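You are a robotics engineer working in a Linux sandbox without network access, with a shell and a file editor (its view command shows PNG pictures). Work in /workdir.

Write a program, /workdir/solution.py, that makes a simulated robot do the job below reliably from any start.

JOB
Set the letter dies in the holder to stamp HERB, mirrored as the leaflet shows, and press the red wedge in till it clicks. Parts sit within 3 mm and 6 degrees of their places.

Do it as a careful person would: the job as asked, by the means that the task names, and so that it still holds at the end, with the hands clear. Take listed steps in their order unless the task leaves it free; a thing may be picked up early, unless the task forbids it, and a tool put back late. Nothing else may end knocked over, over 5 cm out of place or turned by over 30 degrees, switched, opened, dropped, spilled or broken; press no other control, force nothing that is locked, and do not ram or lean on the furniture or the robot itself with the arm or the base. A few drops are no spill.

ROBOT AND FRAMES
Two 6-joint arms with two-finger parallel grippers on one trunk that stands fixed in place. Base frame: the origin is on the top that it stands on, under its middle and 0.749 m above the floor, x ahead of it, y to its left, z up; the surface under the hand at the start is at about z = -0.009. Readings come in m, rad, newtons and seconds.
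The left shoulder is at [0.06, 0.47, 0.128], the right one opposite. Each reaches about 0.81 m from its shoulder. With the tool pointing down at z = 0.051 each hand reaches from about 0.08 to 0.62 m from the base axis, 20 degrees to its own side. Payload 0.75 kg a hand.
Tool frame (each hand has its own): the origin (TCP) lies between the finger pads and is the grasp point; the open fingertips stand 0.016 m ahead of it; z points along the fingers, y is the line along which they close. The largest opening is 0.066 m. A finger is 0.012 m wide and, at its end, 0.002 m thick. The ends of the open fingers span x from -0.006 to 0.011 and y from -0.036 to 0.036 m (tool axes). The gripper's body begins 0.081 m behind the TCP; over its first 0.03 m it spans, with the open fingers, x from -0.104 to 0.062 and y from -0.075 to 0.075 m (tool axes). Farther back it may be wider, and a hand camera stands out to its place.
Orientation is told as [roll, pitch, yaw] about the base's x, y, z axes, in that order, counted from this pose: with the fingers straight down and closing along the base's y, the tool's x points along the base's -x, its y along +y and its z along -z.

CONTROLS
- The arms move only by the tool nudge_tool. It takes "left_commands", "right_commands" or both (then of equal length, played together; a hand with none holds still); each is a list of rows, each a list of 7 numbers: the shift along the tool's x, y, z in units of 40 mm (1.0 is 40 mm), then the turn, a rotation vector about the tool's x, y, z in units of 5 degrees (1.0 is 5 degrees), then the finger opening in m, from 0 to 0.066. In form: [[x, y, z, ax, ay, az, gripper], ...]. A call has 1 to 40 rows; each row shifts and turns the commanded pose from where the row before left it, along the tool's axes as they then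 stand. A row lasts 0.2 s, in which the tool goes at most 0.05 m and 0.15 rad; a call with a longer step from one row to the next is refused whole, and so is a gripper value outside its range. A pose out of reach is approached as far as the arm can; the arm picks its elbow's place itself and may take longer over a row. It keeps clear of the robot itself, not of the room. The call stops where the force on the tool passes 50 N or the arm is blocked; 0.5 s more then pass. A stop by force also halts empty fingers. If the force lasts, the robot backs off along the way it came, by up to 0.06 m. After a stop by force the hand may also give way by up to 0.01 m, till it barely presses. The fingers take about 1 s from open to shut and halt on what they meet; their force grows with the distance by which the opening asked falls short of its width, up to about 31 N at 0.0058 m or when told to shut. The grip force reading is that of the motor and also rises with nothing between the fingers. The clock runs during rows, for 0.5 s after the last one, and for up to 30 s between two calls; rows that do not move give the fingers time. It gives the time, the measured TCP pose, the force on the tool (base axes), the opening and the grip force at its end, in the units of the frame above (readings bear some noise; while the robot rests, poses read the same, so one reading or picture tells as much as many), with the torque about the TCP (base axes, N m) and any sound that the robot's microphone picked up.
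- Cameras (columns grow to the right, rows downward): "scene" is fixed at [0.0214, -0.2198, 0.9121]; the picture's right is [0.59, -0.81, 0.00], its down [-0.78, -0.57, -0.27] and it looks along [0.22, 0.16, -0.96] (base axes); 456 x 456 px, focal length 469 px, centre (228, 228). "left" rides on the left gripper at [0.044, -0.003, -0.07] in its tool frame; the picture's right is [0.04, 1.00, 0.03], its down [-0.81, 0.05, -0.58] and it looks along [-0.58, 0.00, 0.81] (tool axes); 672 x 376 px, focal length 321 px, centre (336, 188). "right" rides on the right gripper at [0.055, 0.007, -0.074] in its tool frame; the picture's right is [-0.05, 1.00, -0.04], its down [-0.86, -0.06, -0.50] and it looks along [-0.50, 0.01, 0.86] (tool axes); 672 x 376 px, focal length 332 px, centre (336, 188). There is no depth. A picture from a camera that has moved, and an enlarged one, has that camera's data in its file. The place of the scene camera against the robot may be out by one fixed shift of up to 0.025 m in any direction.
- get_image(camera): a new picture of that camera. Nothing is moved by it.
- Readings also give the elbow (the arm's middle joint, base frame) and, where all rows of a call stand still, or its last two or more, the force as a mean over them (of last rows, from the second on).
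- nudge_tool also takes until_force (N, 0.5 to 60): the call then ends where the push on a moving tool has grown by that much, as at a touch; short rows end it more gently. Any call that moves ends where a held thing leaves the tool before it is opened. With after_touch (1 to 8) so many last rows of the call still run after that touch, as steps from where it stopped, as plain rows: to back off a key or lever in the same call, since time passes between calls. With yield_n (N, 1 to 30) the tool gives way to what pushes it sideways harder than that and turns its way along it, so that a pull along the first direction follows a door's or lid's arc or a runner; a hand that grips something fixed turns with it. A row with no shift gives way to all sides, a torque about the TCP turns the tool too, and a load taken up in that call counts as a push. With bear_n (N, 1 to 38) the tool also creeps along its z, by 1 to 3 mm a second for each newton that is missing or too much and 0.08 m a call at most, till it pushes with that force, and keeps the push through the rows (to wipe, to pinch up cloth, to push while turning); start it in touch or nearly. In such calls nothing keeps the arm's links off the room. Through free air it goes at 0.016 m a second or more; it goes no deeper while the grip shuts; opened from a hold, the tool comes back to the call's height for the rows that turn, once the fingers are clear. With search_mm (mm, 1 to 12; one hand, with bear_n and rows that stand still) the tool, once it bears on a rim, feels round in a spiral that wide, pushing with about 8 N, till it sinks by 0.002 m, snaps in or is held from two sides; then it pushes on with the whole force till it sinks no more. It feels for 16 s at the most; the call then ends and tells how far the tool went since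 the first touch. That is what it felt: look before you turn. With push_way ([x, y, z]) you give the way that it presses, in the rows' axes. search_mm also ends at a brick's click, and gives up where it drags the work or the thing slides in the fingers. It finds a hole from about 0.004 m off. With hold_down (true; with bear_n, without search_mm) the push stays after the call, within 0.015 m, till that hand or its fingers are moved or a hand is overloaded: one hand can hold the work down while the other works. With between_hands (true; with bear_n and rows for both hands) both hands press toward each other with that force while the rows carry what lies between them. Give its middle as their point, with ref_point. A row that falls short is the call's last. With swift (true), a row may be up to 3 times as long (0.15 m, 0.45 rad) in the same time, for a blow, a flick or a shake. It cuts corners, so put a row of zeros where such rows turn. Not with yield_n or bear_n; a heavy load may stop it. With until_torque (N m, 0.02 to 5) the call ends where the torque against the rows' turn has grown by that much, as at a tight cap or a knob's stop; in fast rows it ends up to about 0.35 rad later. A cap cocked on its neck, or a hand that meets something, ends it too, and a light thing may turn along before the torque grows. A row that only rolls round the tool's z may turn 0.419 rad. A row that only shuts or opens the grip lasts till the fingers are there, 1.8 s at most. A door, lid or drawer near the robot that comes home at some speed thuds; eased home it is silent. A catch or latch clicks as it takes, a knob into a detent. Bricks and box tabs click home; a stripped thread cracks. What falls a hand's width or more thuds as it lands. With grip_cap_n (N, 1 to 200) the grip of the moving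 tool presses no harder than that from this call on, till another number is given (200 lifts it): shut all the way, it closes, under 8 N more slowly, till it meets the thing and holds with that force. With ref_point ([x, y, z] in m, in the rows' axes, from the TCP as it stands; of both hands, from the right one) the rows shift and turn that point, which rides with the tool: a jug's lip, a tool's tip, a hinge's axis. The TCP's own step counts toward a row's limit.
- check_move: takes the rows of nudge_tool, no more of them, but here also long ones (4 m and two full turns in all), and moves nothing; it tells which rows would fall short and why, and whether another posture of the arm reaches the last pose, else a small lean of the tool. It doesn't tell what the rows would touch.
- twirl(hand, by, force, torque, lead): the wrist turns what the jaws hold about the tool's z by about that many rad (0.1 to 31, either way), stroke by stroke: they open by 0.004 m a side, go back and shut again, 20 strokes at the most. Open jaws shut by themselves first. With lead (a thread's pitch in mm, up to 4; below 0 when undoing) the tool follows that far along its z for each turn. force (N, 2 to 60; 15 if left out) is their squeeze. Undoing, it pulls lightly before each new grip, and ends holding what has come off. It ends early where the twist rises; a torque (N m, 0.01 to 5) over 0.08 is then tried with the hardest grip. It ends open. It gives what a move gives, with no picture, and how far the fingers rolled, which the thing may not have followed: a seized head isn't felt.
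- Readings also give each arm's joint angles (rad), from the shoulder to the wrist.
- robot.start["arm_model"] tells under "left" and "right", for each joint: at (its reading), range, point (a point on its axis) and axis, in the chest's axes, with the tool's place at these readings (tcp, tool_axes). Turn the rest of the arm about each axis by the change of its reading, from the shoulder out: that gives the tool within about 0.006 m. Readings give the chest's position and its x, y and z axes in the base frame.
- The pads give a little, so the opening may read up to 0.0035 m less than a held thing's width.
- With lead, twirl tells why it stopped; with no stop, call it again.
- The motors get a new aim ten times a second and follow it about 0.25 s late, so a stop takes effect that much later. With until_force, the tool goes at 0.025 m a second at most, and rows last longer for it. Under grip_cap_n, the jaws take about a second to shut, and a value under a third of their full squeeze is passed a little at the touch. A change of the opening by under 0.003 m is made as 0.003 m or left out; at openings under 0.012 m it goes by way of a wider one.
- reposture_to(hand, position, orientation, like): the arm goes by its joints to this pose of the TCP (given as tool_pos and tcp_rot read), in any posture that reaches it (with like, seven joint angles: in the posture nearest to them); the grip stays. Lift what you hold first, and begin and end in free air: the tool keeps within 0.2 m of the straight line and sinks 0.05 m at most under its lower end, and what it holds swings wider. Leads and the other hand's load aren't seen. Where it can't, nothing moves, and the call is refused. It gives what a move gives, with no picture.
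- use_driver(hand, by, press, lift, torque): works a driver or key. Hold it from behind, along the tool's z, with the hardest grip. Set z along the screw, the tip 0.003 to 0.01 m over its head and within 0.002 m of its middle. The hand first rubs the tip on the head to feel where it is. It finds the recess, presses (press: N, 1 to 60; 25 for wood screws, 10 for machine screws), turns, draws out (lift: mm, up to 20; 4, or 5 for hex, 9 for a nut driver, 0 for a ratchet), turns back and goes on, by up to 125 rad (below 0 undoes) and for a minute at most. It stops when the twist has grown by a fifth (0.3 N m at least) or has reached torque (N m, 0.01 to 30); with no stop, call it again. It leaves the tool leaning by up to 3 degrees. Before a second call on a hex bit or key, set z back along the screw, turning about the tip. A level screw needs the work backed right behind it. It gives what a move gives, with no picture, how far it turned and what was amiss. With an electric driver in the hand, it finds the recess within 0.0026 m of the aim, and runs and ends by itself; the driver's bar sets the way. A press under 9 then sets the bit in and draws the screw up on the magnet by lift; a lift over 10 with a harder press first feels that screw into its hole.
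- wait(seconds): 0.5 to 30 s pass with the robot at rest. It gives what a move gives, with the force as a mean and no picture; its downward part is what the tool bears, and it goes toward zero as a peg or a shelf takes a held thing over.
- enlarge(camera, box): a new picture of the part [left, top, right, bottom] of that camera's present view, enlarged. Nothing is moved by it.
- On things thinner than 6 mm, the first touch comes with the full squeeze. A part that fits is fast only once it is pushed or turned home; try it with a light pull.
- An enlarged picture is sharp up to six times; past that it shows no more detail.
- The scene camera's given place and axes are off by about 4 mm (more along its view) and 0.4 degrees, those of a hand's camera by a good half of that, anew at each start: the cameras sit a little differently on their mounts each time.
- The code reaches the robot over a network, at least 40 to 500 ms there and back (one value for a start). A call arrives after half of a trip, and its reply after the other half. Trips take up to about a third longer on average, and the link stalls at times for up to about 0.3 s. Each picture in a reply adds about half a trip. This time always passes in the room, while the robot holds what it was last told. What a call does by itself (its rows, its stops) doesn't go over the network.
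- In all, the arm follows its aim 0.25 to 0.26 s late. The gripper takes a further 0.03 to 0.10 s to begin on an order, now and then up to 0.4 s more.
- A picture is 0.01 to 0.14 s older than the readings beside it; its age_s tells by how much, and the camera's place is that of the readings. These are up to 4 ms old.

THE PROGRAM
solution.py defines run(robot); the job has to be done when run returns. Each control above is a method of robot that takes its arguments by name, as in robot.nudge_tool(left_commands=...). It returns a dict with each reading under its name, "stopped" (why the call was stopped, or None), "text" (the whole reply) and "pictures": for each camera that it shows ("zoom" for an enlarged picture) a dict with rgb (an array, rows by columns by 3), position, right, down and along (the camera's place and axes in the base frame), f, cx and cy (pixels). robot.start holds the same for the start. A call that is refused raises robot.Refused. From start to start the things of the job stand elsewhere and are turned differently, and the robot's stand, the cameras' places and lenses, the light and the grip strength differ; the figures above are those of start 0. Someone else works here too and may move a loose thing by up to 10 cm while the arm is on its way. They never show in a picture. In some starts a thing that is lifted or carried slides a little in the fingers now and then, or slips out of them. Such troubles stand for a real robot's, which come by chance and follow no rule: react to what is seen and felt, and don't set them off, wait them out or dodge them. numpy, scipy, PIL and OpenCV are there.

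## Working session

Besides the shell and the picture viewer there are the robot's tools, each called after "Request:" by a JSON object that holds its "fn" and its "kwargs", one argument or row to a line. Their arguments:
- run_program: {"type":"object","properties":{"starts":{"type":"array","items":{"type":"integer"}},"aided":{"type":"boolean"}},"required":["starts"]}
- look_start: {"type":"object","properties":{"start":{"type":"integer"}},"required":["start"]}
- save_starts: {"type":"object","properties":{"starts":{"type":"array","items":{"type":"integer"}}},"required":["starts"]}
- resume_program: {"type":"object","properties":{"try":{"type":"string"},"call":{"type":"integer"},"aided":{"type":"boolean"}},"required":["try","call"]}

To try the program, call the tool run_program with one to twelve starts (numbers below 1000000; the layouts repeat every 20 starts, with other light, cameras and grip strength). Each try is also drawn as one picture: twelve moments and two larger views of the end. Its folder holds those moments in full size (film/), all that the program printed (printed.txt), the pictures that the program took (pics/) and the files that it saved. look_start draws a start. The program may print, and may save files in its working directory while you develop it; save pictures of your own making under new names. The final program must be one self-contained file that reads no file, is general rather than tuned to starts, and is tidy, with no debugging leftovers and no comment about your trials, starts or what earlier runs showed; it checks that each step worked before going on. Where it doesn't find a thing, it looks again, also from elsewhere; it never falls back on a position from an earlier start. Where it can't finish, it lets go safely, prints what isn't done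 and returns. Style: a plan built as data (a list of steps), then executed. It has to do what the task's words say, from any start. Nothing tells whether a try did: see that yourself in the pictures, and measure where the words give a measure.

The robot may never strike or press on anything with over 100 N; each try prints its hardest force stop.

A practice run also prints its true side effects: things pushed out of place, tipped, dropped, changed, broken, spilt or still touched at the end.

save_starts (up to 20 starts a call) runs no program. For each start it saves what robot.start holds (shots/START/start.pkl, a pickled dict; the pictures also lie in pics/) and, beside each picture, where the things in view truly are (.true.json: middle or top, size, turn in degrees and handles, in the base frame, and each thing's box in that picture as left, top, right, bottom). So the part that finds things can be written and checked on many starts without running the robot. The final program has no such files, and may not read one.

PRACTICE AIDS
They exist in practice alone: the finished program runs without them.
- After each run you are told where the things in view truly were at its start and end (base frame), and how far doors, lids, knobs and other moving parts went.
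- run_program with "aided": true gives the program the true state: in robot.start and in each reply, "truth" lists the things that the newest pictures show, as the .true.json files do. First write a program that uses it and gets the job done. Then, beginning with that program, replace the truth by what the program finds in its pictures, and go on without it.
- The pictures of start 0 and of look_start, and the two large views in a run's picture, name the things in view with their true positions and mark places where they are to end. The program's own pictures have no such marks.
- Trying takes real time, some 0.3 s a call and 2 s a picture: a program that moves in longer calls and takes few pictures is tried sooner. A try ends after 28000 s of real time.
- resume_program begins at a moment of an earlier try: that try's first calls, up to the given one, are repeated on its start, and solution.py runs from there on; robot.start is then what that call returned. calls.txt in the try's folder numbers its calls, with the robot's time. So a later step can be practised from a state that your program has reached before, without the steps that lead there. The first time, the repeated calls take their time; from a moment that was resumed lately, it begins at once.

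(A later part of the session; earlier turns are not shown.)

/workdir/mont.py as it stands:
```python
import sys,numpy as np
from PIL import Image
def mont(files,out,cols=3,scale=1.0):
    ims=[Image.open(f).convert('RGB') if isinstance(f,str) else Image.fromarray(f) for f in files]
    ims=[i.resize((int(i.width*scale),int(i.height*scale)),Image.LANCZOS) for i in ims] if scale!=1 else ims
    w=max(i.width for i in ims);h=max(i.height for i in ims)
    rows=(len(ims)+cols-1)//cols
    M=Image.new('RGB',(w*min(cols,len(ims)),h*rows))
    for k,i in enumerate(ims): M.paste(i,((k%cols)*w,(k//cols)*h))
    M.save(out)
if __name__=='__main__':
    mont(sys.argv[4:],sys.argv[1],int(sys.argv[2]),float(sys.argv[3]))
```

View /workdir/runs/034_start50014/film.png

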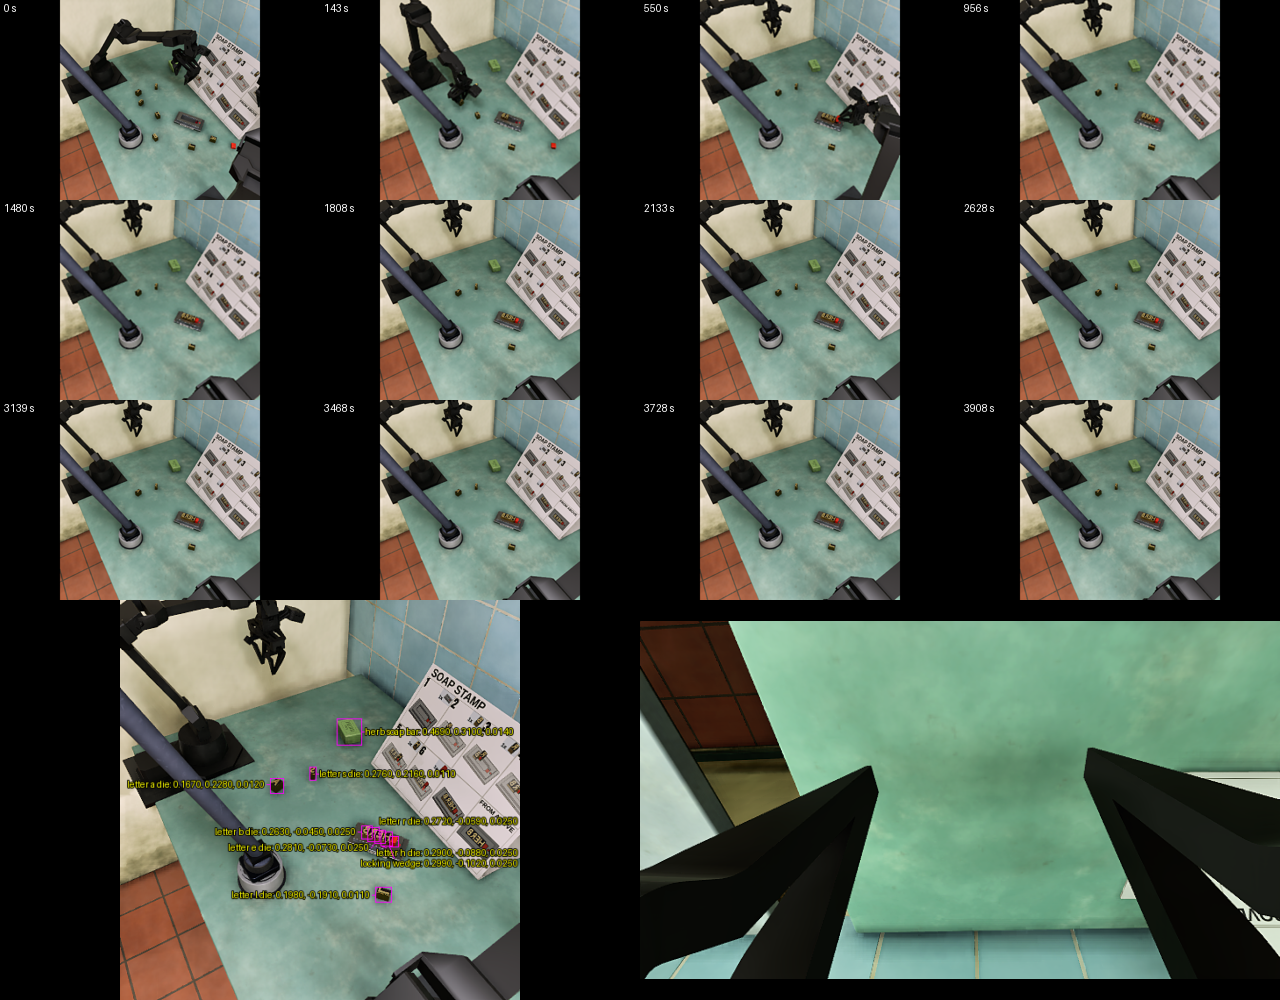

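```bash
cd /workdir && wc -l runs/034_start50014/calls.txt && cut -c1-110 runs/034_start50014/calls.txt | sed -n 1,5p; grep -n -i "left the tool" runs/034_start50014/calls.txt | cut -c1-120; ls runs/034_start50014/pics | grep png | head -260 | tr '\n' ' '; cat dev/wrap.py; cat dev/lib.py; cat mk.sh; cat dev/sum.py
```

```text
1558 runs/034_start50014/calls.txt
1 3.3 s nudge_tool
2 8.3 s nudge_tool
3 8.4 s get_image
4 8.8 s get_image
5 9.0 s enlarge
000_left.png 000_right.png 000_scene.png 004_scene.png 005_scene.png 006_zoom.png 007_zoom.png 008_zoom.png 009_zoom.png 010_zoom.png 011_zoom.png 012_zoom.png 013_zoom.png 014_zoom.png 017_right.png 020_right.png 025_left.png 027_left.png 033_right.png 034_zoom.png 036_right.png 041_right.png 044_right.png 047_right.png 057_right.png 062_right.png 065_right.png 066_zoom.png 068_right.png 076_right.png 079_right.png 082_right.png 092_right.png 097_right.png 1001_left.png 1004_right.png 1005_zoom.png 1008_left.png 1011_right.png 1014_left.png 1016_scene.png 1018_right.png 1019_zoom.png 101_left.png 1022_left.png 1023_zoom.png 1024_zoom.png 1027_right.png 1028_zoom.png 102_zoom.png 1031_left.png 1032_zoom.png 1035_right.png 1036_zoom.png 1039_left.png 1042_right.png 1043_zoom.png 1044_zoom.png 1047_left.png 1049_scene.png 104_left.png 1051_right.png 1052_zoom.png 1053_zoom.png 1056_left.png 1059_right.png 1062_left.png 1065_right.png 1066_zoom.png 1069_left.png 1072_right.png 1075_left.png 1077_scene.png 1079_right.png 1080_zoom.png 1083_left.png 1084_zoom.png 1085_zoom.png 1088_right.png 1089_zoom.png 1092_left.png 1093_zoom.png 1096_right.png 1097_zoom.png 1098_zoom.png 109_left.png 1101_left.png 1104_right.png 1105_zoom.png 1106_zoom.png 1109_left.png 1111_scene.png 1113_right.png 1114_zoom.png 1115_zoom.png 1118_left.png 1121_right.png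 1124_left.png 1127_right.png 1128_zoom.png 112_left.png 1131_left.png 1134_right.png 1137_left.png 1139_scene.png 1141_right.png 1142_zoom.png 1145_left.png 1146_zoom.png 1147_zoom.png 1150_right.png 1151_zoom.png 1154_left.png 1155_zoom.png 1156_zoom.png 1159_right.png 1160_zoom.png 1161_zoom.png 1162_zoom.png 1165_left.png 1168_right.png 1169_zoom.png 1170_zoom.png 1173_left.png 1175_scene.png 1177_right.png 1178_zoom.png 1179_zoom.png 1182_left.png 1185_right.png 1188_left.png 1191_right.png 1192_zoom.png 1195_left.png 1198_right.png 1201_left.png 1203_scene.png 1205_right.png 1206_zoom.png 1209_left.png 1210_zoom.png 1211_zoom.png 1214_right.png 1215_zoom.png 1218_left.png 1219_zoom.png 1220_zoom.png 1223_right.png 1224_zoom.png 1225_zoom.png 1228_left.png 122_right.png 1231_right.png 1232_zoom.png 1233_zoom.png 1236_left.png 1238_scene.png 123_zoom.png 1240_right.png 1241_zoom.png 1242_zoom.png 1245_left.png 1248_right.png 1251_left.png 1254_right.png 1255_zoom.png 1256_zoom.png 1259_left.png 1262_right.png 1265_left.png 1267_scene.png 1269_right.png 126_right.png 1270_zoom.png 1273_left.png 1274_zoom.png 1275_zoom.png 1278_right.png 1279_zoom.png 1282_left.png 1283_zoom.png 1286_right.png 1287_zoom.png 1288_zoom.png 1291_left.png 1294_right.png 1295_zoom.png 1296_zoom.png 1299_left.png 1301_scene.png 1303_right.png 1304_zoom.png 1305_zoom.png 1308_left.png 1311_right.png 1314_left.png 1317_right.png 1318_zoom.png 1319_zoom.png 1322_left.png 1325_right.png 1328_left.png 1330_scene.png 1332_right.png 1335_left.png 1336_zoom.png 1337_zoom.png 1340_right.png 1341_zoom.png 1344_left.png 1345_zoom.png 1348_right.png 1349_zoom.png 1352_left.png 1355_right.png 1356_zoom.png 1357_zoom.png 1360_left.png 1362_scene.png 1364_right.png 1365_zoom.png 1366_zoom.png 1369_left.png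 1372_right.png 1375_left.png 1378_right.png 1379_zoom.png 1382_left.png 1385_right.png 1388_left.png 138_scene.png 1390_scene.png 1392_right.png 1393_zoom.png 1396_left.png 1397_zoom.png 1398_zoom.png 139_zoom.png 1401_right.png 1402_zoom.png 1405_left.png 1406_zoom.png 1407_zoom.png 1410_right.png 1411_zoom.png 1414_left.png 1417_right.png 1418_zoom.png 1419_zoom.png 141_right.png 1422_left.png 1424_scene.png 1426_right.png 1427_zoom.png 1428_zoom.png 142_zoom.png 1431_left.png 1434_right.png 1437_left.png 1440_right.png 
# ---- dev wrapper
import pickle,traceback,time,inspect as _insp
np.set_printoptions(precision=1,suppress=True,linewidth=200,floatmode='fixed')
_TN={n:f'letter {n.lower()} die' for n in 'BREHASL'};_TN.update(wedge='locking wedge',holder='die holder')
_LOG=open('log.txt','w');_print=print
def print(*a): _print(*a,file=_LOG,flush=True)
_L=dict(calls=[],moves=[],fits=[]);_S=dict(n=0,truth={},job=None)
class _Proxy:
    def __init__(s,r): s.r=r;s.start=r.start;s.Refused=r.Refused;_L['start']=r.start
    def __getattr__(s,k):
        def f(**kw):
            _S['n']+=1;o=getattr(s.r,k)(**kw);_L['calls'].append((k,kw,o))
            _S['truth']={t['name']:t for t in o.get('truth') or []}
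            if k=='nudge_tool':
                extra=[l for l in o['text'].split('\n') if not l.startswith(('left','right','time_s','chest'))]
                if extra: print('   TEXT',_S['n'],extra)
            return o
        return f
def _who(): return [f.function for f in _insp.stack(0) if f.function not in('follow','move','go') and (f.function in vars(Job) or f.function in vars(Body) or f.function in('grip','feel','bear'))][:2]
def _six(T): return untwist(T)/[1,1,1,DEG,DEG,DEG]
def _rel(w,n):
    T=inv(_S['job'].planner.seat(n))@w.pose(n)
    return min((_six(T@t) for t in symmetries(n)),key=lambda v:norm(v[3:]))
def _true(w,key):
    t=_S['truth'].get(_TN[key]);h=_S['truth'].get('die holder')
    return f" TRUE mid{rot(-h['yaw']*DEG*Z)@(np.array(t['centre'])-h['centre'])*1000-np.array([SEATS[key],0,FLOOR-13.5+SHAPES[key].size[2]/2])*w.scale()} {(t['yaw']-h['yaw']+180)%360-180} {t['tilt']}" if t and h else ''
_send=Arm.send
def send(s,poses,**k):
    q0=s.joints
    try: return _send(s,poses,**k)
    finally:
        w=_S['job'].world;held=w.children(s.side);who=_who()
        _L['moves'].append((_S['n'],s.side,who,q0,[s.ik(T) for T in poses],s.joints,s.reply[s.side+'_ft_force']))
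        print(_S['n'],s.side[0],'<'.join(who),len(poses),'F',np.array(s.reply[s.side+'_ft_force']),'w%.1f'%s.width,k or '',(held[0],) if held else '',_rel(w,held[0]) if held and 'holder' in w.things else apply(w.pose(s.side),TIP),_true(w,held[0]) if held else _true(w,'wedge') if 'press' in who else '')
Arm.send=send
_obs=World.observe
def observe(w,view,key,*a,**k):
    if w is not _S['job'].world: return _obs(w,view,key,*a,**k)
    T0=w.in_camera(view,key);f=_obs(w,view,key,*a,**k)
    if f is not NO_FIT:
        T=w.in_camera(view,key);_L['fits'].append((_S['n'],key,f.quality,T0@twist(f.change),w.visible(view,key,T0@twist(f.change))))
        t=_S['truth'].get(_TN[key]);h=_S['truth'].get('die holder');ex=''
        if key in PARTS and w.things[key].parent!='table' and 'holder' in w.things:
            ex=f'rel{_rel(w,key)}'
            ex+=_true(w,key)
        print('  ',_S['n'],'fit',view.camera[0],key,'%.2f'%f.quality,_six(twist(f.change)),ex)
    return f
World.observe=observe
def _trace(cls,name,show=lambda r:''):
    o=getattr(cls,name)
    def f(s,*a,**k):
        if cls is not World and cls is not Planner: print('>>',name,[x for x in a if isinstance(x,(str,list)) and name!='scan'])
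        try: r=o(s,*a,**k)
        except Trouble as e: print('!! TROUBLE in',name,e);raise
        if show(r): print('  =',name,show(r))
        return r
    setattr(cls,name,f)
for _n in('survey','insert','pick','set_down','set_in','press','inspect','recover'): _trace(Job,_n)
_trace(Body,'scan');_trace(Body,'examine')
_trace(World,'identify',lambda r:f'{r[1].name} {r[0]:.2f} {r[1].base[:2,3]} up{r[1].rest[2,:3]}')
_trace(Planner,'choose_grasp',lambda g:f'{g.arm.side} y{g.pose[:3,1]} z{g.pose[:3,2]}')
_trace(Planner,'choose_target',lambda r:f'{"seat" if r[1] is None else "table"} {r[0][:3,3]} up{r[0][2,:3]}')
_init=Job.__init__
def init(s,r): _S['job']=s;_init(s,r)
Job.__init__=init
_run=run
def run(robot):
    t=time.process_time()
    try: _run(_Proxy(robot))
    except Exception: print(traceback.format_exc())
    w=_S['job'].world
    print('cpu',round(time.process_time()-t),'scale %.3f'%w.scale(),[w[h,'joints']/DEG for h in w.arms])
    pickle.dump(_L,open('data.pkl','wb'))
import sys,json,pickle,glob,time;sys.path.insert(0,'/workdir')
exec(''.join(open(f).read() for f in sorted(glob.glob('/workdir/src/[1-8]*.py'))))
from mont import mont
np.set_printoptions(precision=2,suppress=True,linewidth=200)
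class Fake:
    def __init__(s,i): s.start=pickle.load(open(f'/workdir/shots/{i}/start.pkl','rb'))
def world(i=0):
    r=Fake(i);return World({h:Arm(r,h,set()) for h in('left','right')}),r
TN={n:f'letter {n.lower()} die' for n in 'BREHASL'};TN.update(wedge='locking wedge',holder='die holder')
def draw(view,T,samples,k=2,im=None):
    im=cv2.resize(np.uint8(view.rgb),None,fx=k,fy=k,interpolation=cv2.INTER_CUBIC) if im is None else im
    for p,kind in zip(view.project(T,samples[:,:3]),samples[:,9]):
        cv2.circle(im,tuple(np.int32(np.rint((p+.5)*k-.5))),1,[(0,255,255),(255,0,255),(255,255,255)][int(kind)],-1)
    return im
def truth(i):
    out={}
    for f in glob.glob(f'/workdir/shots/{i%20}/pics/*.true.json'):
        d=json.load(open(f))
        for t in [v for v in d.values() if isinstance(v,list)][0]: out[t['name']]=t
    return out
class Stop(BaseException): pass
class Replay:
    class Refused(Exception): pass
    def __init__(s,run,upto):
        s.L=pickle.load(open(glob.glob('/workdir/runs/'+run)[0]+'/data.pkl','rb'));s.start=s.L['start'];s.n=0;s.upto=upto
    def __getattr__(s,k):
        def f(**kw):
            if s.n>=min(s.upto,len(s.L['calls'])): raise Stop
            kk,kkw,o=s.L['calls'][s.n];s.n+=1
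            assert kk==k,(s.n,kk,k)
            return o
        return f
def replay(run,upto):
    """job after `upto` calls (stopped when it asks for the next)"""
    r=Replay(run,upto);job=Job(r)
    try:
        while job.remaining():
            try:
                job.recover()
                while job.remaining(): job.perform(*job.remaining()[0])
            except Trouble as t: print('trouble',r.n,t)
    except Stop: pass
    return job,r
def pic(job,r,n):
    k,kw,o=r.L['calls'][n-1]
    return job.world.view(kw['camera'],list(o['pictures'].values())[0])
def six(T): return untwist(T)/[1,1,1,DEG,DEG,DEG]
cd /workdir; if [ "$1" = final ]; then cat src/[1-9]*.py > solution.py; else cat src/[1-9]*.py dev/wrap.py $1 > solution.py; fi; python -c "import ast;ast.parse(open('/workdir/solution.py').read())"; wc -l solution.py
import sys,glob,re,pickle,numpy as np
exec(open('/workdir/dev/lib.py').read())
np.set_printoptions(precision=1,floatmode='fixed')
for d in sorted(glob.glob(f'/workdir/runs/{sys.argv[1]}_*'),key=lambda d:int(d.split('start')[1])):
    try: t=open(d+'/log.txt').read()
    except FileNotFoundError: print(d,'no log');continue
    feels=[(re.match(r".*?'(\w+)'",b).group(1)[0],b.split('>> ')[0].count('feel<')) for b in t.split('>> set_in')[1:]]
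    print(d.split('/')[-1],'picks',t.count('>> pick'),'feels',' '.join(f'{a}{b}' for a,b in feels),'bears',len(re.findall('bear<press',t))-1,re.findall(r'heard: ([\w ,]+)',t),re.findall(r'cpu \d+ scale [\d.]+',t))
    for l in t.split('\n'):
        if l.startswith(('Trouble','Not done','Traceback')) or 'Error' in l: print('    ',l[:200])
```

```bash
cd /workdir && ls runs/034_start50014/pics | grep png | sort -n | awk -F_ '$1>215 && $1<345' | tr '\n' ' '; cat mont.py; cat src/2_view.py
```

```text
217_right.png 220_right.png 225_right.png 233_right.png 238_right.png 241_right.png 242_zoom.png 245_right.png 256_scene.png 257_zoom.png 259_right.png 260_zoom.png 263_right.png 269_right.png 272_right.png 276_right.png 284_right.png 288_right.png 291_right.png 292_zoom.png 294_right.png 295_zoom.png 302_right.png 311_right.png 313_right.png 323_right.png 324_zoom.png 329_right.png 334_right.png 336_right.png 342_right.png import sys,numpy as np
from PIL import Image
def mont(files,out,cols=3,scale=1.0):
    ims=[Image.open(f).convert('RGB') if isinstance(f,str) else Image.fromarray(f) for f in files]
    ims=[i.resize((int(i.width*scale),int(i.height*scale)),Image.LANCZOS) for i in ims] if scale!=1 else ims
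    w=max(i.width for i in ims);h=max(i.height for i in ims)
    rows=(len(ims)+cols-1)//cols
    M=Image.new('RGB',(w*min(cols,len(ims)),h*rows))
    for k,i in enumerate(ims): M.paste(i,((k%cols)*w,(k//cols)*h))
    M.save(out)
if __name__=='__main__':
    mont(sys.argv[4:],sys.argv[1],int(sys.argv[2]),float(sys.argv[3]))
# ---------------------------------------------------------------- pictures

Fit = namedtuple("Fit", "quality change information surprise samples")
NO_FIT = Fit(0.0, np.zeros(6), np.zeros((6, 6)), 0.0, 0)


def camera_pose(picture):
    u, _, vt = np.linalg.svd(np.array([picture[k] for k in ("right", "down", "along")]).T)
    return frame(np.array(picture["position"]) * 1000, u @ vt)


def sample(image, pixels):
    return cv2.remap(image, np.float32(pixels), None, cv2.INTER_LINEAR)


class View:
    """One picture, and the fitting of shapes to it. Poses are in the camera's frame."""

    def __init__(self, camera, picture, joints=None):
        self.camera, self.picture, self.joints = camera, picture, joints
        self.read = camera_pose(picture)
        self.f, self.centre = picture["f"], np.array([picture["cx"], picture["cy"]]) - 0.5
        self.rgb = np.asarray(picture["rgb"], np.float32)
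        self.size = np.array(self.rgb.shape[1::-1])
        self.covered = np.zeros(self.rgb.shape[:2], np.uint8)
        r, g, b = cv2.split(self.rgb)
        self.redness = (r - g) / (r + g + 20)
        tones = cv2.split(22 * np.sqrt(self.rgb + 10))
        self.channels = [*tones, 0.3 * (r - 0.35 * b), 0.7 * (tones[0] - tones[1])]
        self.maps = {0: self.edge_maps()}

    def edge_maps(self):
        """For each kind of edge, a complex picture of the edges' direction and clarity."""
        smooth = [cv2.GaussianBlur(c, (0, 0), 0.8) for c in self.channels]
        g = [(cv2.Sobel(c, -1, 1, 0) + 1j * cv2.Sobel(c, -1, 0, 1)) / 8 for c in smooth]
        doubled = self.blur(sum(c * c for c in g[:3]), 0.8)
        energy = self.blur(sum(abs(c) ** 2 for c in g[:3]), 0.8).real
        signed = [c / np.sqrt(abs(c) ** 2 + 12) for c in g[3:]]
        return np.array([doubled / (energy + 12), *signed], np.complex64)

    @staticmethod
    def blur(image, sigma):
        parts = cv2.GaussianBlur(np.dstack([image.real, image.imag]), (0, 0), sigma)
        return parts[..., 0] + 1j * parts[..., 1]

    def project(self, T, points):
        p = apply(T, points)
        return p[..., :2] / np.maximum(p[..., 2:], 1) * self.f + self.centre

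    def ray(self, pixel):
        return np.r_[(pixel - self.centre) / self.f, 1]

    def shows(self, pixels, held=False):
        inside = ((pixels > 3) & (pixels < self.size - 4)).all(-1)
        u, v = np.moveaxis(np.clip(pixels, 0, self.size - 1).astype(int), -1, 0)
        return inside & ((self.covered[v, u] == 0) | held)

    def cover(self, T, points):
        hull = cv2.convexHull(np.int32(np.clip(self.project(T, points), -2e4, 2e4)))
        cv2.fillConvexPoly(self.covered, hull, 1)
        cv2.polylines(self.covered, [hull], True, 1, 9)

    def trace(self, T, samples):
        """The samples' pixels and their unit normals, toward the inner side."""
        points = samples[:, :3]
        pixels = self.project(T, points)
        along = self.project(T, points + 0.1 * samples[:, 3:6]) - pixels
        inward = self.project(T, points + 0.1 * samples[:, 6:9]) - pixels
        normals = along[:, ::-1] * (1, -1) / (norm(along, axis=1)[:, None] + 1e-12)
        return pixels, normals * np.where((normals * inward).sum(1) < 0, -1, 1)[:, None]

    def score(self, T, samples, reach=0, stride=1):
        """How well the samples lie on edges at the best shift within reach, and that shift."""
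        level = stride if reach else 0
        if level not in self.maps:
            soft = np.array([self.blur(m, 0.6 * stride) for m in self.maps[0]])
            soft[:, self.covered > 0] = soft[:, [0, -1]] = soft[:, :, [0, -1]] = 0
            self.maps = {0: self.maps[0], level: soft}
        pixels, normals = self.trace(T, samples)
        kinds = samples[:, 9].astype(int)
        wanted = np.complex64(normals[:, 0] - 1j * normals[:, 1])
        wanted[kinds == PLAIN] **= 2
        shifts = stride * np.arange(-math.ceil(reach / stride), math.ceil(reach / stride) + 1)
        u, v = (np.clip(np.rint(pixels[:, [k]]).astype(int) + shifts, 0, self.size[k] - 1)
                for k in (0, 1))
        rows = (kinds[:, None] * self.size[1] + v) * self.size[0]
        found = self.maps[level].take(rows[:, None, :] + u[:, :, None])
        scores = np.einsum("n,nuv->uv", wanted, found).real / len(samples)
        return scores.max(), shifts[list(np.unravel_index(scores.argmax(), scores.shape))]

    def search(self, T, samples, prior):
        """The change of pose, within what the prior allows, that puts the shape on its edges."""
        root = np.linalg.cholesky(prior)
        pixels, J = slope(lambda d: self.project(T @ twist(root @ d), samples[:, :3]), 6)
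        drift = J.mean(0)
        reach = np.clip(3.2 * norm(drift, 2), 4, 150)
        stride = int(np.clip(min(reach / 10, np.ptp(pixels, axis=0).max() / 20), 1, 5))
        to_shift = np.linalg.pinv(drift)
        in_place = np.eye(6) - to_shift @ drift
        _, sizes, ways = np.linalg.svd(J.reshape(-1, 6) @ in_place, full_matrices=False)
        counts = np.minimum(1.8 * sizes / math.sqrt(len(samples)) / max(stride, 2), 6).astype(int)
        grids = [np.linspace(-2.6, 2.6, 2 * n + 1) * n / (n + 0.3) for n in counts]
        few = samples[::len(samples) // 200 + 1]
        results = []
        for steps in itertools.product(*grids):
            if norm(steps) < 3.2:
                change = in_place @ ways.T @ steps
                score, shift = self.score(T @ twist(root @ change), few, reach, stride)
                change = change + to_shift @ shift
                results.append((score * (1 - 0.005 * change @ change), root @ change))
        return max(results, key=lambda r: r[0])[1], stride

    def nearest_edges(self, pixels, normals, kinds, width):
        """The way along each normal to the edge nearby, and how far to trust it."""
        steps = np.arange(-3 * width - 3, 3 * width + 3.1, 0.5)
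        aside = np.array([-1.2, 0, 1.2])[:, None, None] * (normals[:, ::-1] * (1, -1))
        grid = (pixels + aside)[:, :, None] + steps[:, None] * normals[:, None]
        grid = np.float32(grid).reshape(-1, len(steps), 2)
        cuts = [cv2.remap(c, grid, None, cv2.INTER_LINEAR, borderMode=cv2.BORDER_REPLICATE)
                for c in self.channels]
        cuts = np.reshape(cuts, (5, 3, len(pixels), -1)).mean(1)
        rise = 2 * gaussian_filter1d(cuts, 1.2, order=1, mode="nearest")
        energy = np.array([(rise[:3] ** 2).mean(0), *np.maximum(rise[3:], 0) ** 2])
        energy = gaussian_filter1d(energy[kinds, np.arange(len(kinds))], 1.2)
        window = np.exp(-0.5 * (steps / width) ** 2)
        total = energy @ window + 1e-9
        offsets = energy @ (window * steps) / total
        spread = energy @ (window * steps ** 2) / total - offsets ** 2
        return offsets, total / (total + 6 * window.sum()) / (spread + 0.3)

    def fit(self, T, visible, prior):
        """Fit a shape expected at T. `visible` gives the samples in view at a pose."""
        samples = visible(T)
        if len(samples) < 20:
            return NO_FIT
        change, stride = self.search(T, samples, prior)
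        stiffness = inv(prior)
        for width in [w for w in (5, 4, 3, 2) if w <= stride + 1] + [1.5, 1.2, 1.2]:
            samples = visible(T @ twist(change))
            if len(samples) < 20:
                return NO_FIT
            kinds = samples[:, 9].astype(int)
            _, J = slope(lambda d: self.project(T @ twist(change + d), samples[:, :3]), 6)
            for _ in range(3):
                pixels, normals = self.trace(T @ twist(change), samples)
                offsets, weights = self.nearest_edges(pixels, normals, kinds, width)
                weights *= np.where(kinds == PLAIN, 0.6, 1) / (1 + (2 * offsets / width) ** 2)
                across = np.einsum("nk,nkj->nj", normals, J)
                information = across.T @ (across * weights[:, None])
                pull = 1.4 * across.T @ (weights * offsets) - stiffness @ change
                change = change + np.linalg.solve(information + stiffness, pull)
        T = T @ twist(change)
        quality, marked = self.score(T, samples)[0], kinds != PLAIN
        if marked.sum() >= 25:
            misses = offsets[marked] / max(1, 0.35 * self.f / T[2, 3])
            quality = (quality + self.score(T, samples[marked])[0]) / 2
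            quality -= np.minimum(misses ** 2, 1).mean()
        return Fit(quality, change, information, change @ stiffness @ change, len(samples))

    def blobs(self, density):
        """Pixels of red and of brass patches; density is the picture's pixels per mm."""
        r, g, b = cv2.split(cv2.GaussianBlur(self.rgb, (0, 0), 0.8))
        ground = cv2.medianBlur(np.uint8(self.rgb), 2 * min(int(45 * density), 100) + 1)
        r0, g0, _ = cv2.split(np.float32(ground))
        redness = (r - g) / (r + g + 20)
        red = (redness > 0.2) & (g - b < 0.45 * (r - g))
        brass = (redness > np.minimum((r0 - g0) / (r0 + g0 + 20) + 0.07, 0.03)) & (redness > -0.05)
        brass &= (g - b > 0.1 * (g + b + 20)) & ((r > 1.3 * r0) | (g < 0.7 * g0)) & ~red
        join = np.ones((2 * int(2.5 * density) + 1,) * 2, np.uint8)
        found = []
        for kind, mask, least in ((RED, red, 15), (LETTER, brass, 100)):
            mask = cv2.morphologyEx(np.uint8(mask & (self.covered == 0)), cv2.MORPH_CLOSE, join)
            _, labels, stats, _ = cv2.connectedComponentsWithStats(mask)
            for label, area in enumerate(stats[:, 4] / density ** 2):
                if label and least < area < 5000:
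                    pixels = np.argwhere(labels == label)[:, ::-1]
                    longest = np.linalg.eigh(np.cov(pixels.T))[1][:, 1]
                    parts = np.array_split(pixels[np.argsort(pixels @ longest)], area // 1250 + 1)
                    found += [(kind, part.mean(0)) for part in parts]
        return found
```

```bash
cd /workdir && ls runs/034_start50014/pics | grep png | sort -n | awk -F_ '$1>340 && $1<440' | tr '\n' ' '; sed -n 335,400p runs/034_start50014/calls.txt | cut -c1-60 | tr '\n' ';'
```

```text
342_right.png 350_right.png 354_right.png 362_left.png 365_right.png 368_left.png 372_right.png 373_zoom.png 376_left.png 379_right.png 383_left.png 385_scene.png 387_right.png 388_zoom.png 391_left.png 392_zoom.png 393_zoom.png 396_right.png 397_zoom.png 401_left.png 402_zoom.png 403_zoom.png 406_right.png 407_zoom.png 410_left.png 414_right.png 415_zoom.png 416_zoom.png 419_left.png 421_scene.png 423_right.png 424_zoom.png 425_zoom.png 428_left.png 431_right.png 434_left.png 435_zoom.png 439_right.png 335 647.9 s nudge_tool;336 647.9 s get_image;337 651.9 s nudge_tool;338 652.0 s get_image;339 655.7 s nudge_tool;340 655.8 s get_image;341 656.0 s enlarge;342 661.5 s nudge_tool;343 664.9 s nudge_tool;344 665.0 s get_image;345 665.2 s enlarge;346 667.1 s enlarge;347 672.6 s nudge_tool;348 677.0 s nudge_tool;349 677.0 s get_image;350 677.2 s enlarge;351 683.3 s nudge_tool;352 687.7 s nudge_tool;353 687.8 s get_image;354 688.0 s enlarge;355 689.9 s enlarge;356 696.0 s nudge_tool;357 701.4 s nudge_tool;358 701.4 s get_image;359 701.6 s enlarge;360 709.3 s nudge_tool;361 714.7 s nudge_tool;362 714.7 s get_image;363 720.5 s nudge_tool;364 724.2 s nudge_tool;365 724.3 s get_image;366 724.5 s enlarge;367 726.5 s enlarge;368 731.9 s nudge_tool;369 735.7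 s nudge_tool;370 735.8 s get_image;371 739.7 s nudge_tool;372 739.8 s get_image;373 743.3 s nudge_tool;374 743.4 s get_image;375 743.6 s enlarge;376 745.5 s enlarge;377 751.0 s nudge_tool;378 754.4 s nudge_tool;379 754.4 s get_image;380 758.0 s nudge_tool;381 762.4 s nudge_tool;382 762.4 s get_image;383 766.7 s nudge_tool;384 770.9 s nudge_tool;385 771.0 s get_image;386 771.2 s enlarge;387 777.2 s nudge_tool;388 782.6 s nudge_tool;389 782.7 s get_image;390 782.9 s enlarge;391 790.7 s nudge_tool;392 796.1 s nudge_tool;393 796.2 s get_image;394 801.9 s nudge_tool;395 805.7 s nudge_tool;396 805.7 s get_image;397 810.1 s nudge_tool;398 813.9 s nudge_tool;399 813.9 s get_image;400 817.8 s nudge_tool;
```

```bash
cd /workdir && P=runs/034_start50014/pics; python mont.py pics/a.png 2 1 $P/329_right.png $P/334_right.png $P/336_right.png $P/342_right.png $P/350_right.png $P/354_right.png; sed -n 280,335p runs/034_start50014/calls.txt | cut -c1-60 | tr '\n' ';'
```

```text
280 525.0 s get_image;281 525.1 s enlarge;282 527.4 s nudge_tool;283 528.8 s nudge_tool;284 530.2 s nudge_tool;285 531.4 s nudge_tool;286 531.4 s get_image;287 533.4 s nudge_tool;288 535.0 s nudge_tool;289 536.5 s nudge_tool;290 538.7 s nudge_tool;291 538.8 s get_image;292 547.3 s nudge_tool;293 547.4 s get_image;294 550.0 s nudge_tool;295 551.5 s nudge_tool;296 553.5 s nudge_tool;297 555.0 s nudge_tool;298 555.1 s get_image;299 556.9 s nudge_tool;300 558.3 s nudge_tool;301 559.5 s nudge_tool;302 561.0 s nudge_tool;303 562.8 s nudge_tool;304 564.6 s nudge_tool;305 567.2 s nudge_tool;306 567.2 s get_image;307 568.6 s nudge_tool;308 570.2 s nudge_tool;309 572.8 s nudge_tool;310 572.9 s get_image;311 574.8 s nudge_tool;312 576.4 s nudge_tool;313 577.4 s nudge_tool;314 579.0 s nudge_tool;315 586.4 s nudge_tool;316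 590.0 s nudge_tool;317 590.0 s get_image;318 593.6 s nudge_tool;319 598.0 s nudge_tool;320 598.0 s get_image;321 602.7 s nudge_tool;322 607.0 s nudge_tool;323 607.1 s get_image;324 611.4 s nudge_tool;325 616.8 s nudge_tool;326 616.9 s get_image;327 617.1 s enlarge;328 624.8 s nudge_tool;329 630.2 s nudge_tool;330 630.2 s get_image;331 635.8 s nudge_tool;332 639.5 s nudge_tool;333 639.6 s get_image;334 643.9 s nudge_tool;335 647.9 s nudge_tool;
```

View /workdir/pics/a.png

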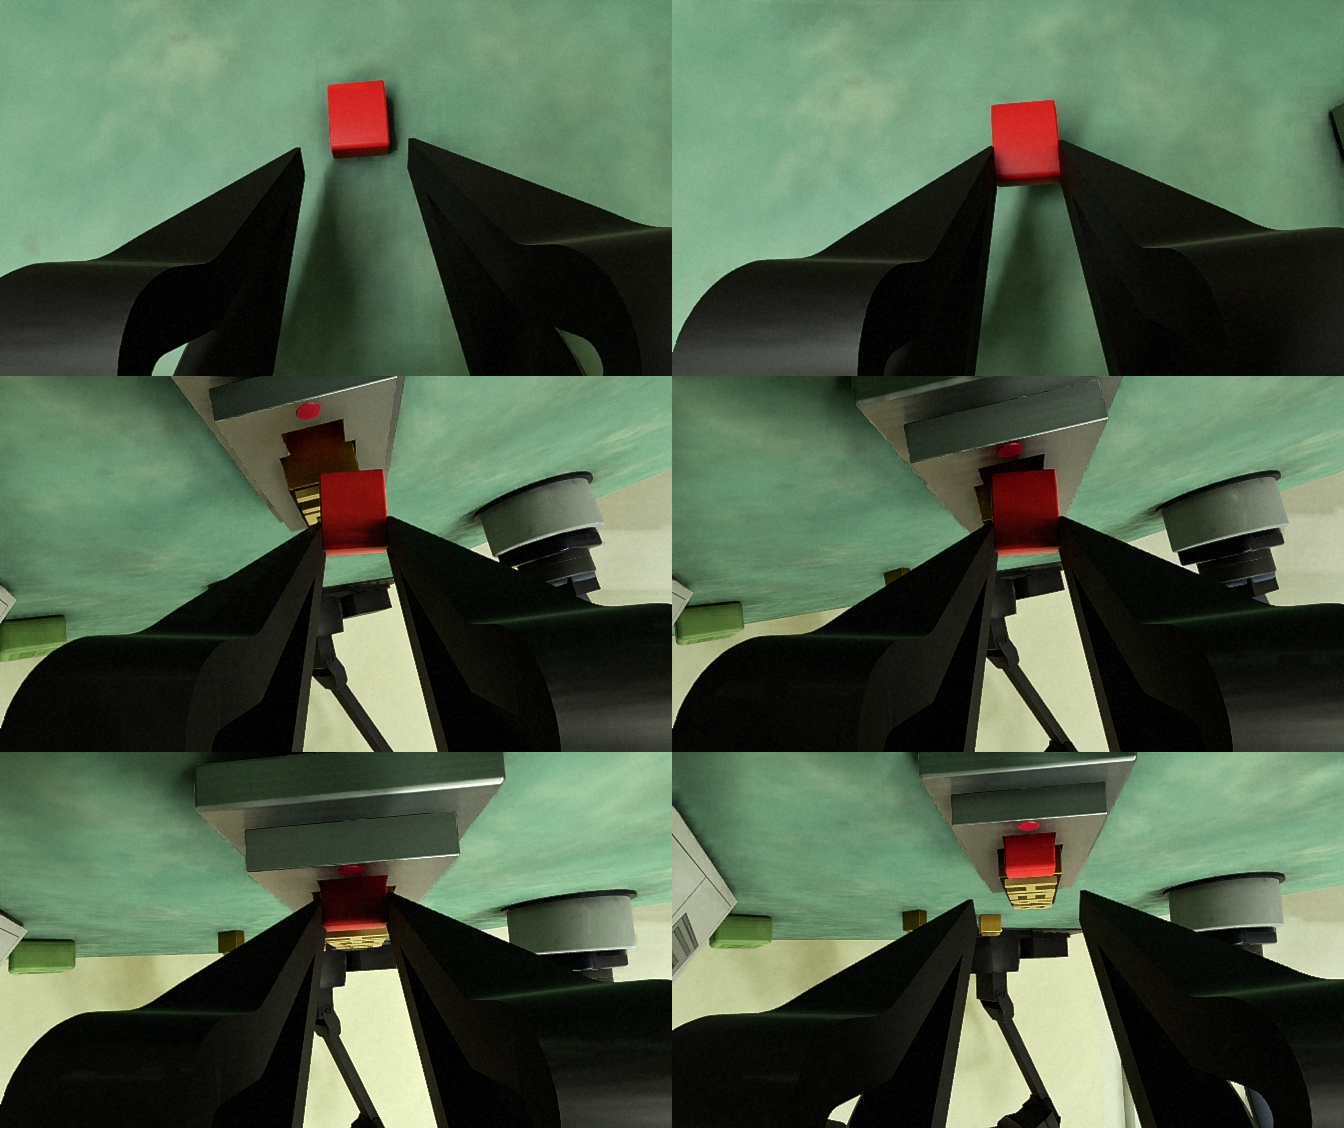

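```bash
cd /workdir && cp -r src src_034 && cat dev/ed.py && cat dev/x_drop.py && cat src/6_planner.py && grep -n "note_seated" src/*.py
```

```text
def sub(p,*pairs):
    import glob
    p=glob.glob(f'/workdir/src/{p}_*')[0] if len(str(p))==1 else p
    s=open(p).read()
    for a,b in zip(pairs[::2],pairs[1::2]):
        if isinstance(a,tuple):
            i=s.index(a[0]);j=s.index(a[1],i) if a[1] else len(s);s=s[:i]+b+s[j:]
        else:
            assert s.count(a)==1,(s.count(a),a);s=s.replace(a,b)
    open(p,'w').write(s)

# forced drops
_D=dict(rng=None,left=None)
def _rng(s):
    if _D['rng'] is None:
        _D['rng']=np.random.default_rng(int(s.robot.start['pictures']['scene']['rgb'].sum())%100000);_D['left']=set(PARTS)
    return _D['rng']
_pk=Job.pick
def pick(s,name):
    arm=_pk(s,name);r=_rng(s);w=s.world
    if name in _D['left']:
        _D['left'].discard(name)
        T=w.pose(arm.side);a=r.uniform(0,6.28);axis=np.array([math.cos(a),math.sin(a),0])
        if r.random()<HOLDER_SHARE:
            tip=apply(w.pose('holder'),(r.uniform(-50,50),r.uniform(-25,25),r.uniform(72,85)));tilt=r.uniform(0,.5)
        else:
            tip=apply(T,TIP)+r.uniform(5,40)*Z;tilt=r.uniform(.4,.8)
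        for k in range(20):
            G=frame(tip,rot(axis*tilt)@T[:3,:3])@frame(-TIP)
            if s.planner.strain(arm,G[None])[0]<2.5 and G[2,2]<-.6: break
            a=r.uniform(0,6.28);axis=np.array([math.cos(a),math.sin(a),0])
        s.go(arm,G);o=arm.opening;arm.grip(o+30);arm.grip(o)
        print('FORCED DROP',name,_true(w,name))
        raise Trouble('forced drop')
    return arm
Job.pick=pick
HOLDER_SHARE=0.5
# ---------------------------------------------------------------- choosing grasps

Grasp = namedtuple("Grasp", "arm pose span")  # the tool's pose in the part's frame
JAW_ROOM = 13.0


class Planner:
    """Finds the cheapest chain of grasps and set-downs that brings a part to its seat."""

    REGRASP = 1.5

    def __init__(self, world, space):
        self.world, self.space = world, space
        self.failed = []  # tool poses of the grasps that didn't work

    def grasps(self, name):
        shape, scale, found = SHAPES[name], self.world.scale(), []
        for across, pitch in itertools.product(AXES, np.arange(-180, 180, 15) * DEG):
            ahead = rot(pitch * across) @ (X if across[2] else -Z)
            R = np.c_[np.cross(across, ahead), across, ahead]
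            height = shape.middle[2] if across[2] else 12.3 - 4.3 * np.clip(1.5 * ahead[2], -1, 1)
            for aside in (2.7, -2.7) if across[1] and ahead[2] < -0.9 else (0,):
                pose = frame(np.array([aside, 0, height]) * scale - R @ TIP, R)
                found += [Grasp(arm, pose, abs(shape.size @ across) * scale)
                          for arm in self.world.arms.values()]
        return found

    def strain(self, arm, poses):
        """How awkward tool poses are for an arm; infinite where it can't take them."""
        joints = self.world.joints_for(arm, poses)
        room = arm.room(joints)
        cost = (4 * np.maximum(1.05 - joints[:, 2], 0) ** 2 + 4 * np.maximum(0.2 - room, 0)
                + np.arccos(-poses[:, 2, 2].clip(-1, 1)) ** 2 + 0.03 * abs(joints[:, 5]))
        return np.where(room > 0.03, cost, math.inf)

    def failures(self, poses):
        """For tool poses, how often a grasp much like it has failed."""
        return sum((norm(poses[:, :3, 3] - T[:3, 3], axis=1) < 20)
                   & (norm(poses[:, :3, :3] - T[:3, :3], axis=(1, 2)) < 0.55) for T in self.failed)

    def costs(self, name, poses, grasps, room=JAW_ROOM):
        """The cost of each grasp (columns) on the part at each of the poses (rows)."""
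        table = np.full((len(poses), len(grasps)), math.inf)
        for column, (arm, grip, span) in enumerate(grasps):
            tools = np.array(poses) @ grip
            rows = np.flatnonzero(tools[:, 2, 2] < -0.55)
            if len(rows):
                tools = tools[rows]
                strain = np.mean([self.strain(arm, T) for T in
                                  (tools, raised(tools, 25), tools @ frame(-40 * Z))], axis=0)
                gap = self.space.clearance(tools, span + room, [name])
                table[rows, column] = np.where(gap > -0.5, strain + 1 / (gap + 0.6), math.inf)
                table[rows, column] += 3 * (self.space.over_clutter(tools) + self.failures(tools))
        return table

    def seat(self, name):
        place = frame((SEATS[name], 0, FLOOR))
        return self.world.pose("holder") @ scaled(place, self.world.scale())

    def seat_costs(self, name, grasps):
        """Fingers that close along the row of dies can't set a part into it."""
        seats = [raised(self.seat(name), 1) @ turn for turn in symmetries(name)]
        leaning = [self.seat(name) @ frame((-2, 0, 1)) @ turn for turn in symmetries(name)]
        costs = np.maximum(self.costs(name, seats, grasps), self.costs(name, leaning, grasps, -6))
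        along = np.array([abs(grasp.pose[1, 1]) < 0.7 for grasp in grasps])
        return np.where(along, math.inf, costs)

    def stations(self, name):
        """Ways for the part to lie on bare spots of the table, and the cost onward from each."""
        now = self.world.pose(name)[2, :3]
        faces = [up for up in AXES if up is Z or up @ now > 0.98]
        if abs(now).max() <= 0.98 or now[2] < -0.98:
            faces = AXES
        things = [Thing(name, "table", frame(spot, rot(yaw * DEG * Z)), resting(name, up))
                  for spot in self.space.bare_spots(name) for yaw in range(0, 360, 30)
                  for up in faces]
        poses = [self.world.pose("table") @ thing.base @ scaled(thing.rest, self.world.scale())
                 for thing in things]
        grasps = self.grasps(name)
        table, onward = self.costs(name, poses, grasps), self.seat_costs(name, grasps).min(0)
        for _ in range(3):
            lying = (table + onward).min(1) + self.REGRASP
            onward = np.minimum(onward, (table + lying[:, None]).min(0))
        return things, poses, lying, onward

    def choose_grasp(self, name):
        """The best grasp on the part as it lies; a shallow one where there is no room else."""
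        for shallow in (frame(), frame(-7 * Z)):
            grasps = [grasp._replace(pose=grasp.pose @ shallow) for grasp in self.grasps(name)]
            here = self.costs(name, [self.world.pose(name)], grasps)[0]
            total = here + self.seat_costs(name, grasps).min(0)
            if total.min() >= here.min() + self.REGRASP:
                total = here + self.stations(name)[3]
            if total.min() < math.inf:
                return grasps[total.argmin()]
        self.world.forget(name)
        raise Trouble(f"there is no way to take hold of {name}")

    def choose_station(self, name, grasp):
        """The best way to set the held part on the table: its cost, its pose and how it lies."""
        things, poses, onward, _ = self.stations(name)
        total = self.costs(name, poses, [grasp])[:, 0] + np.minimum(onward, 1000)
        return total.min(), poses[total.argmin()], things[total.argmin()]

    def choose_target(self, name, grasp):
        """The held part's next pose, and how it lies on the table there (None for its seat)."""
        direct = self.seat_costs(name, [grasp])[:, 0]
        options = [(direct.min(), self.seat(name) @ symmetries(name)[direct.argmin()], None)]
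        if direct.min() > self.REGRASP:
            options.append(self.choose_station(name, grasp))
        cost, pose, lying = min(options, key=lambda option: option[0])
        if cost == math.inf:
            raise Trouble(f"there is no place to set {name} down")
        return pose, lying


src/8_job.py:60:                return self.note_seated(name)
src/8_job.py:73:    def note_seated(self, name):
src/8_job.py:199:        self.note_seated(name)
src/8_job.py:244:        self.note_seated(name)
```

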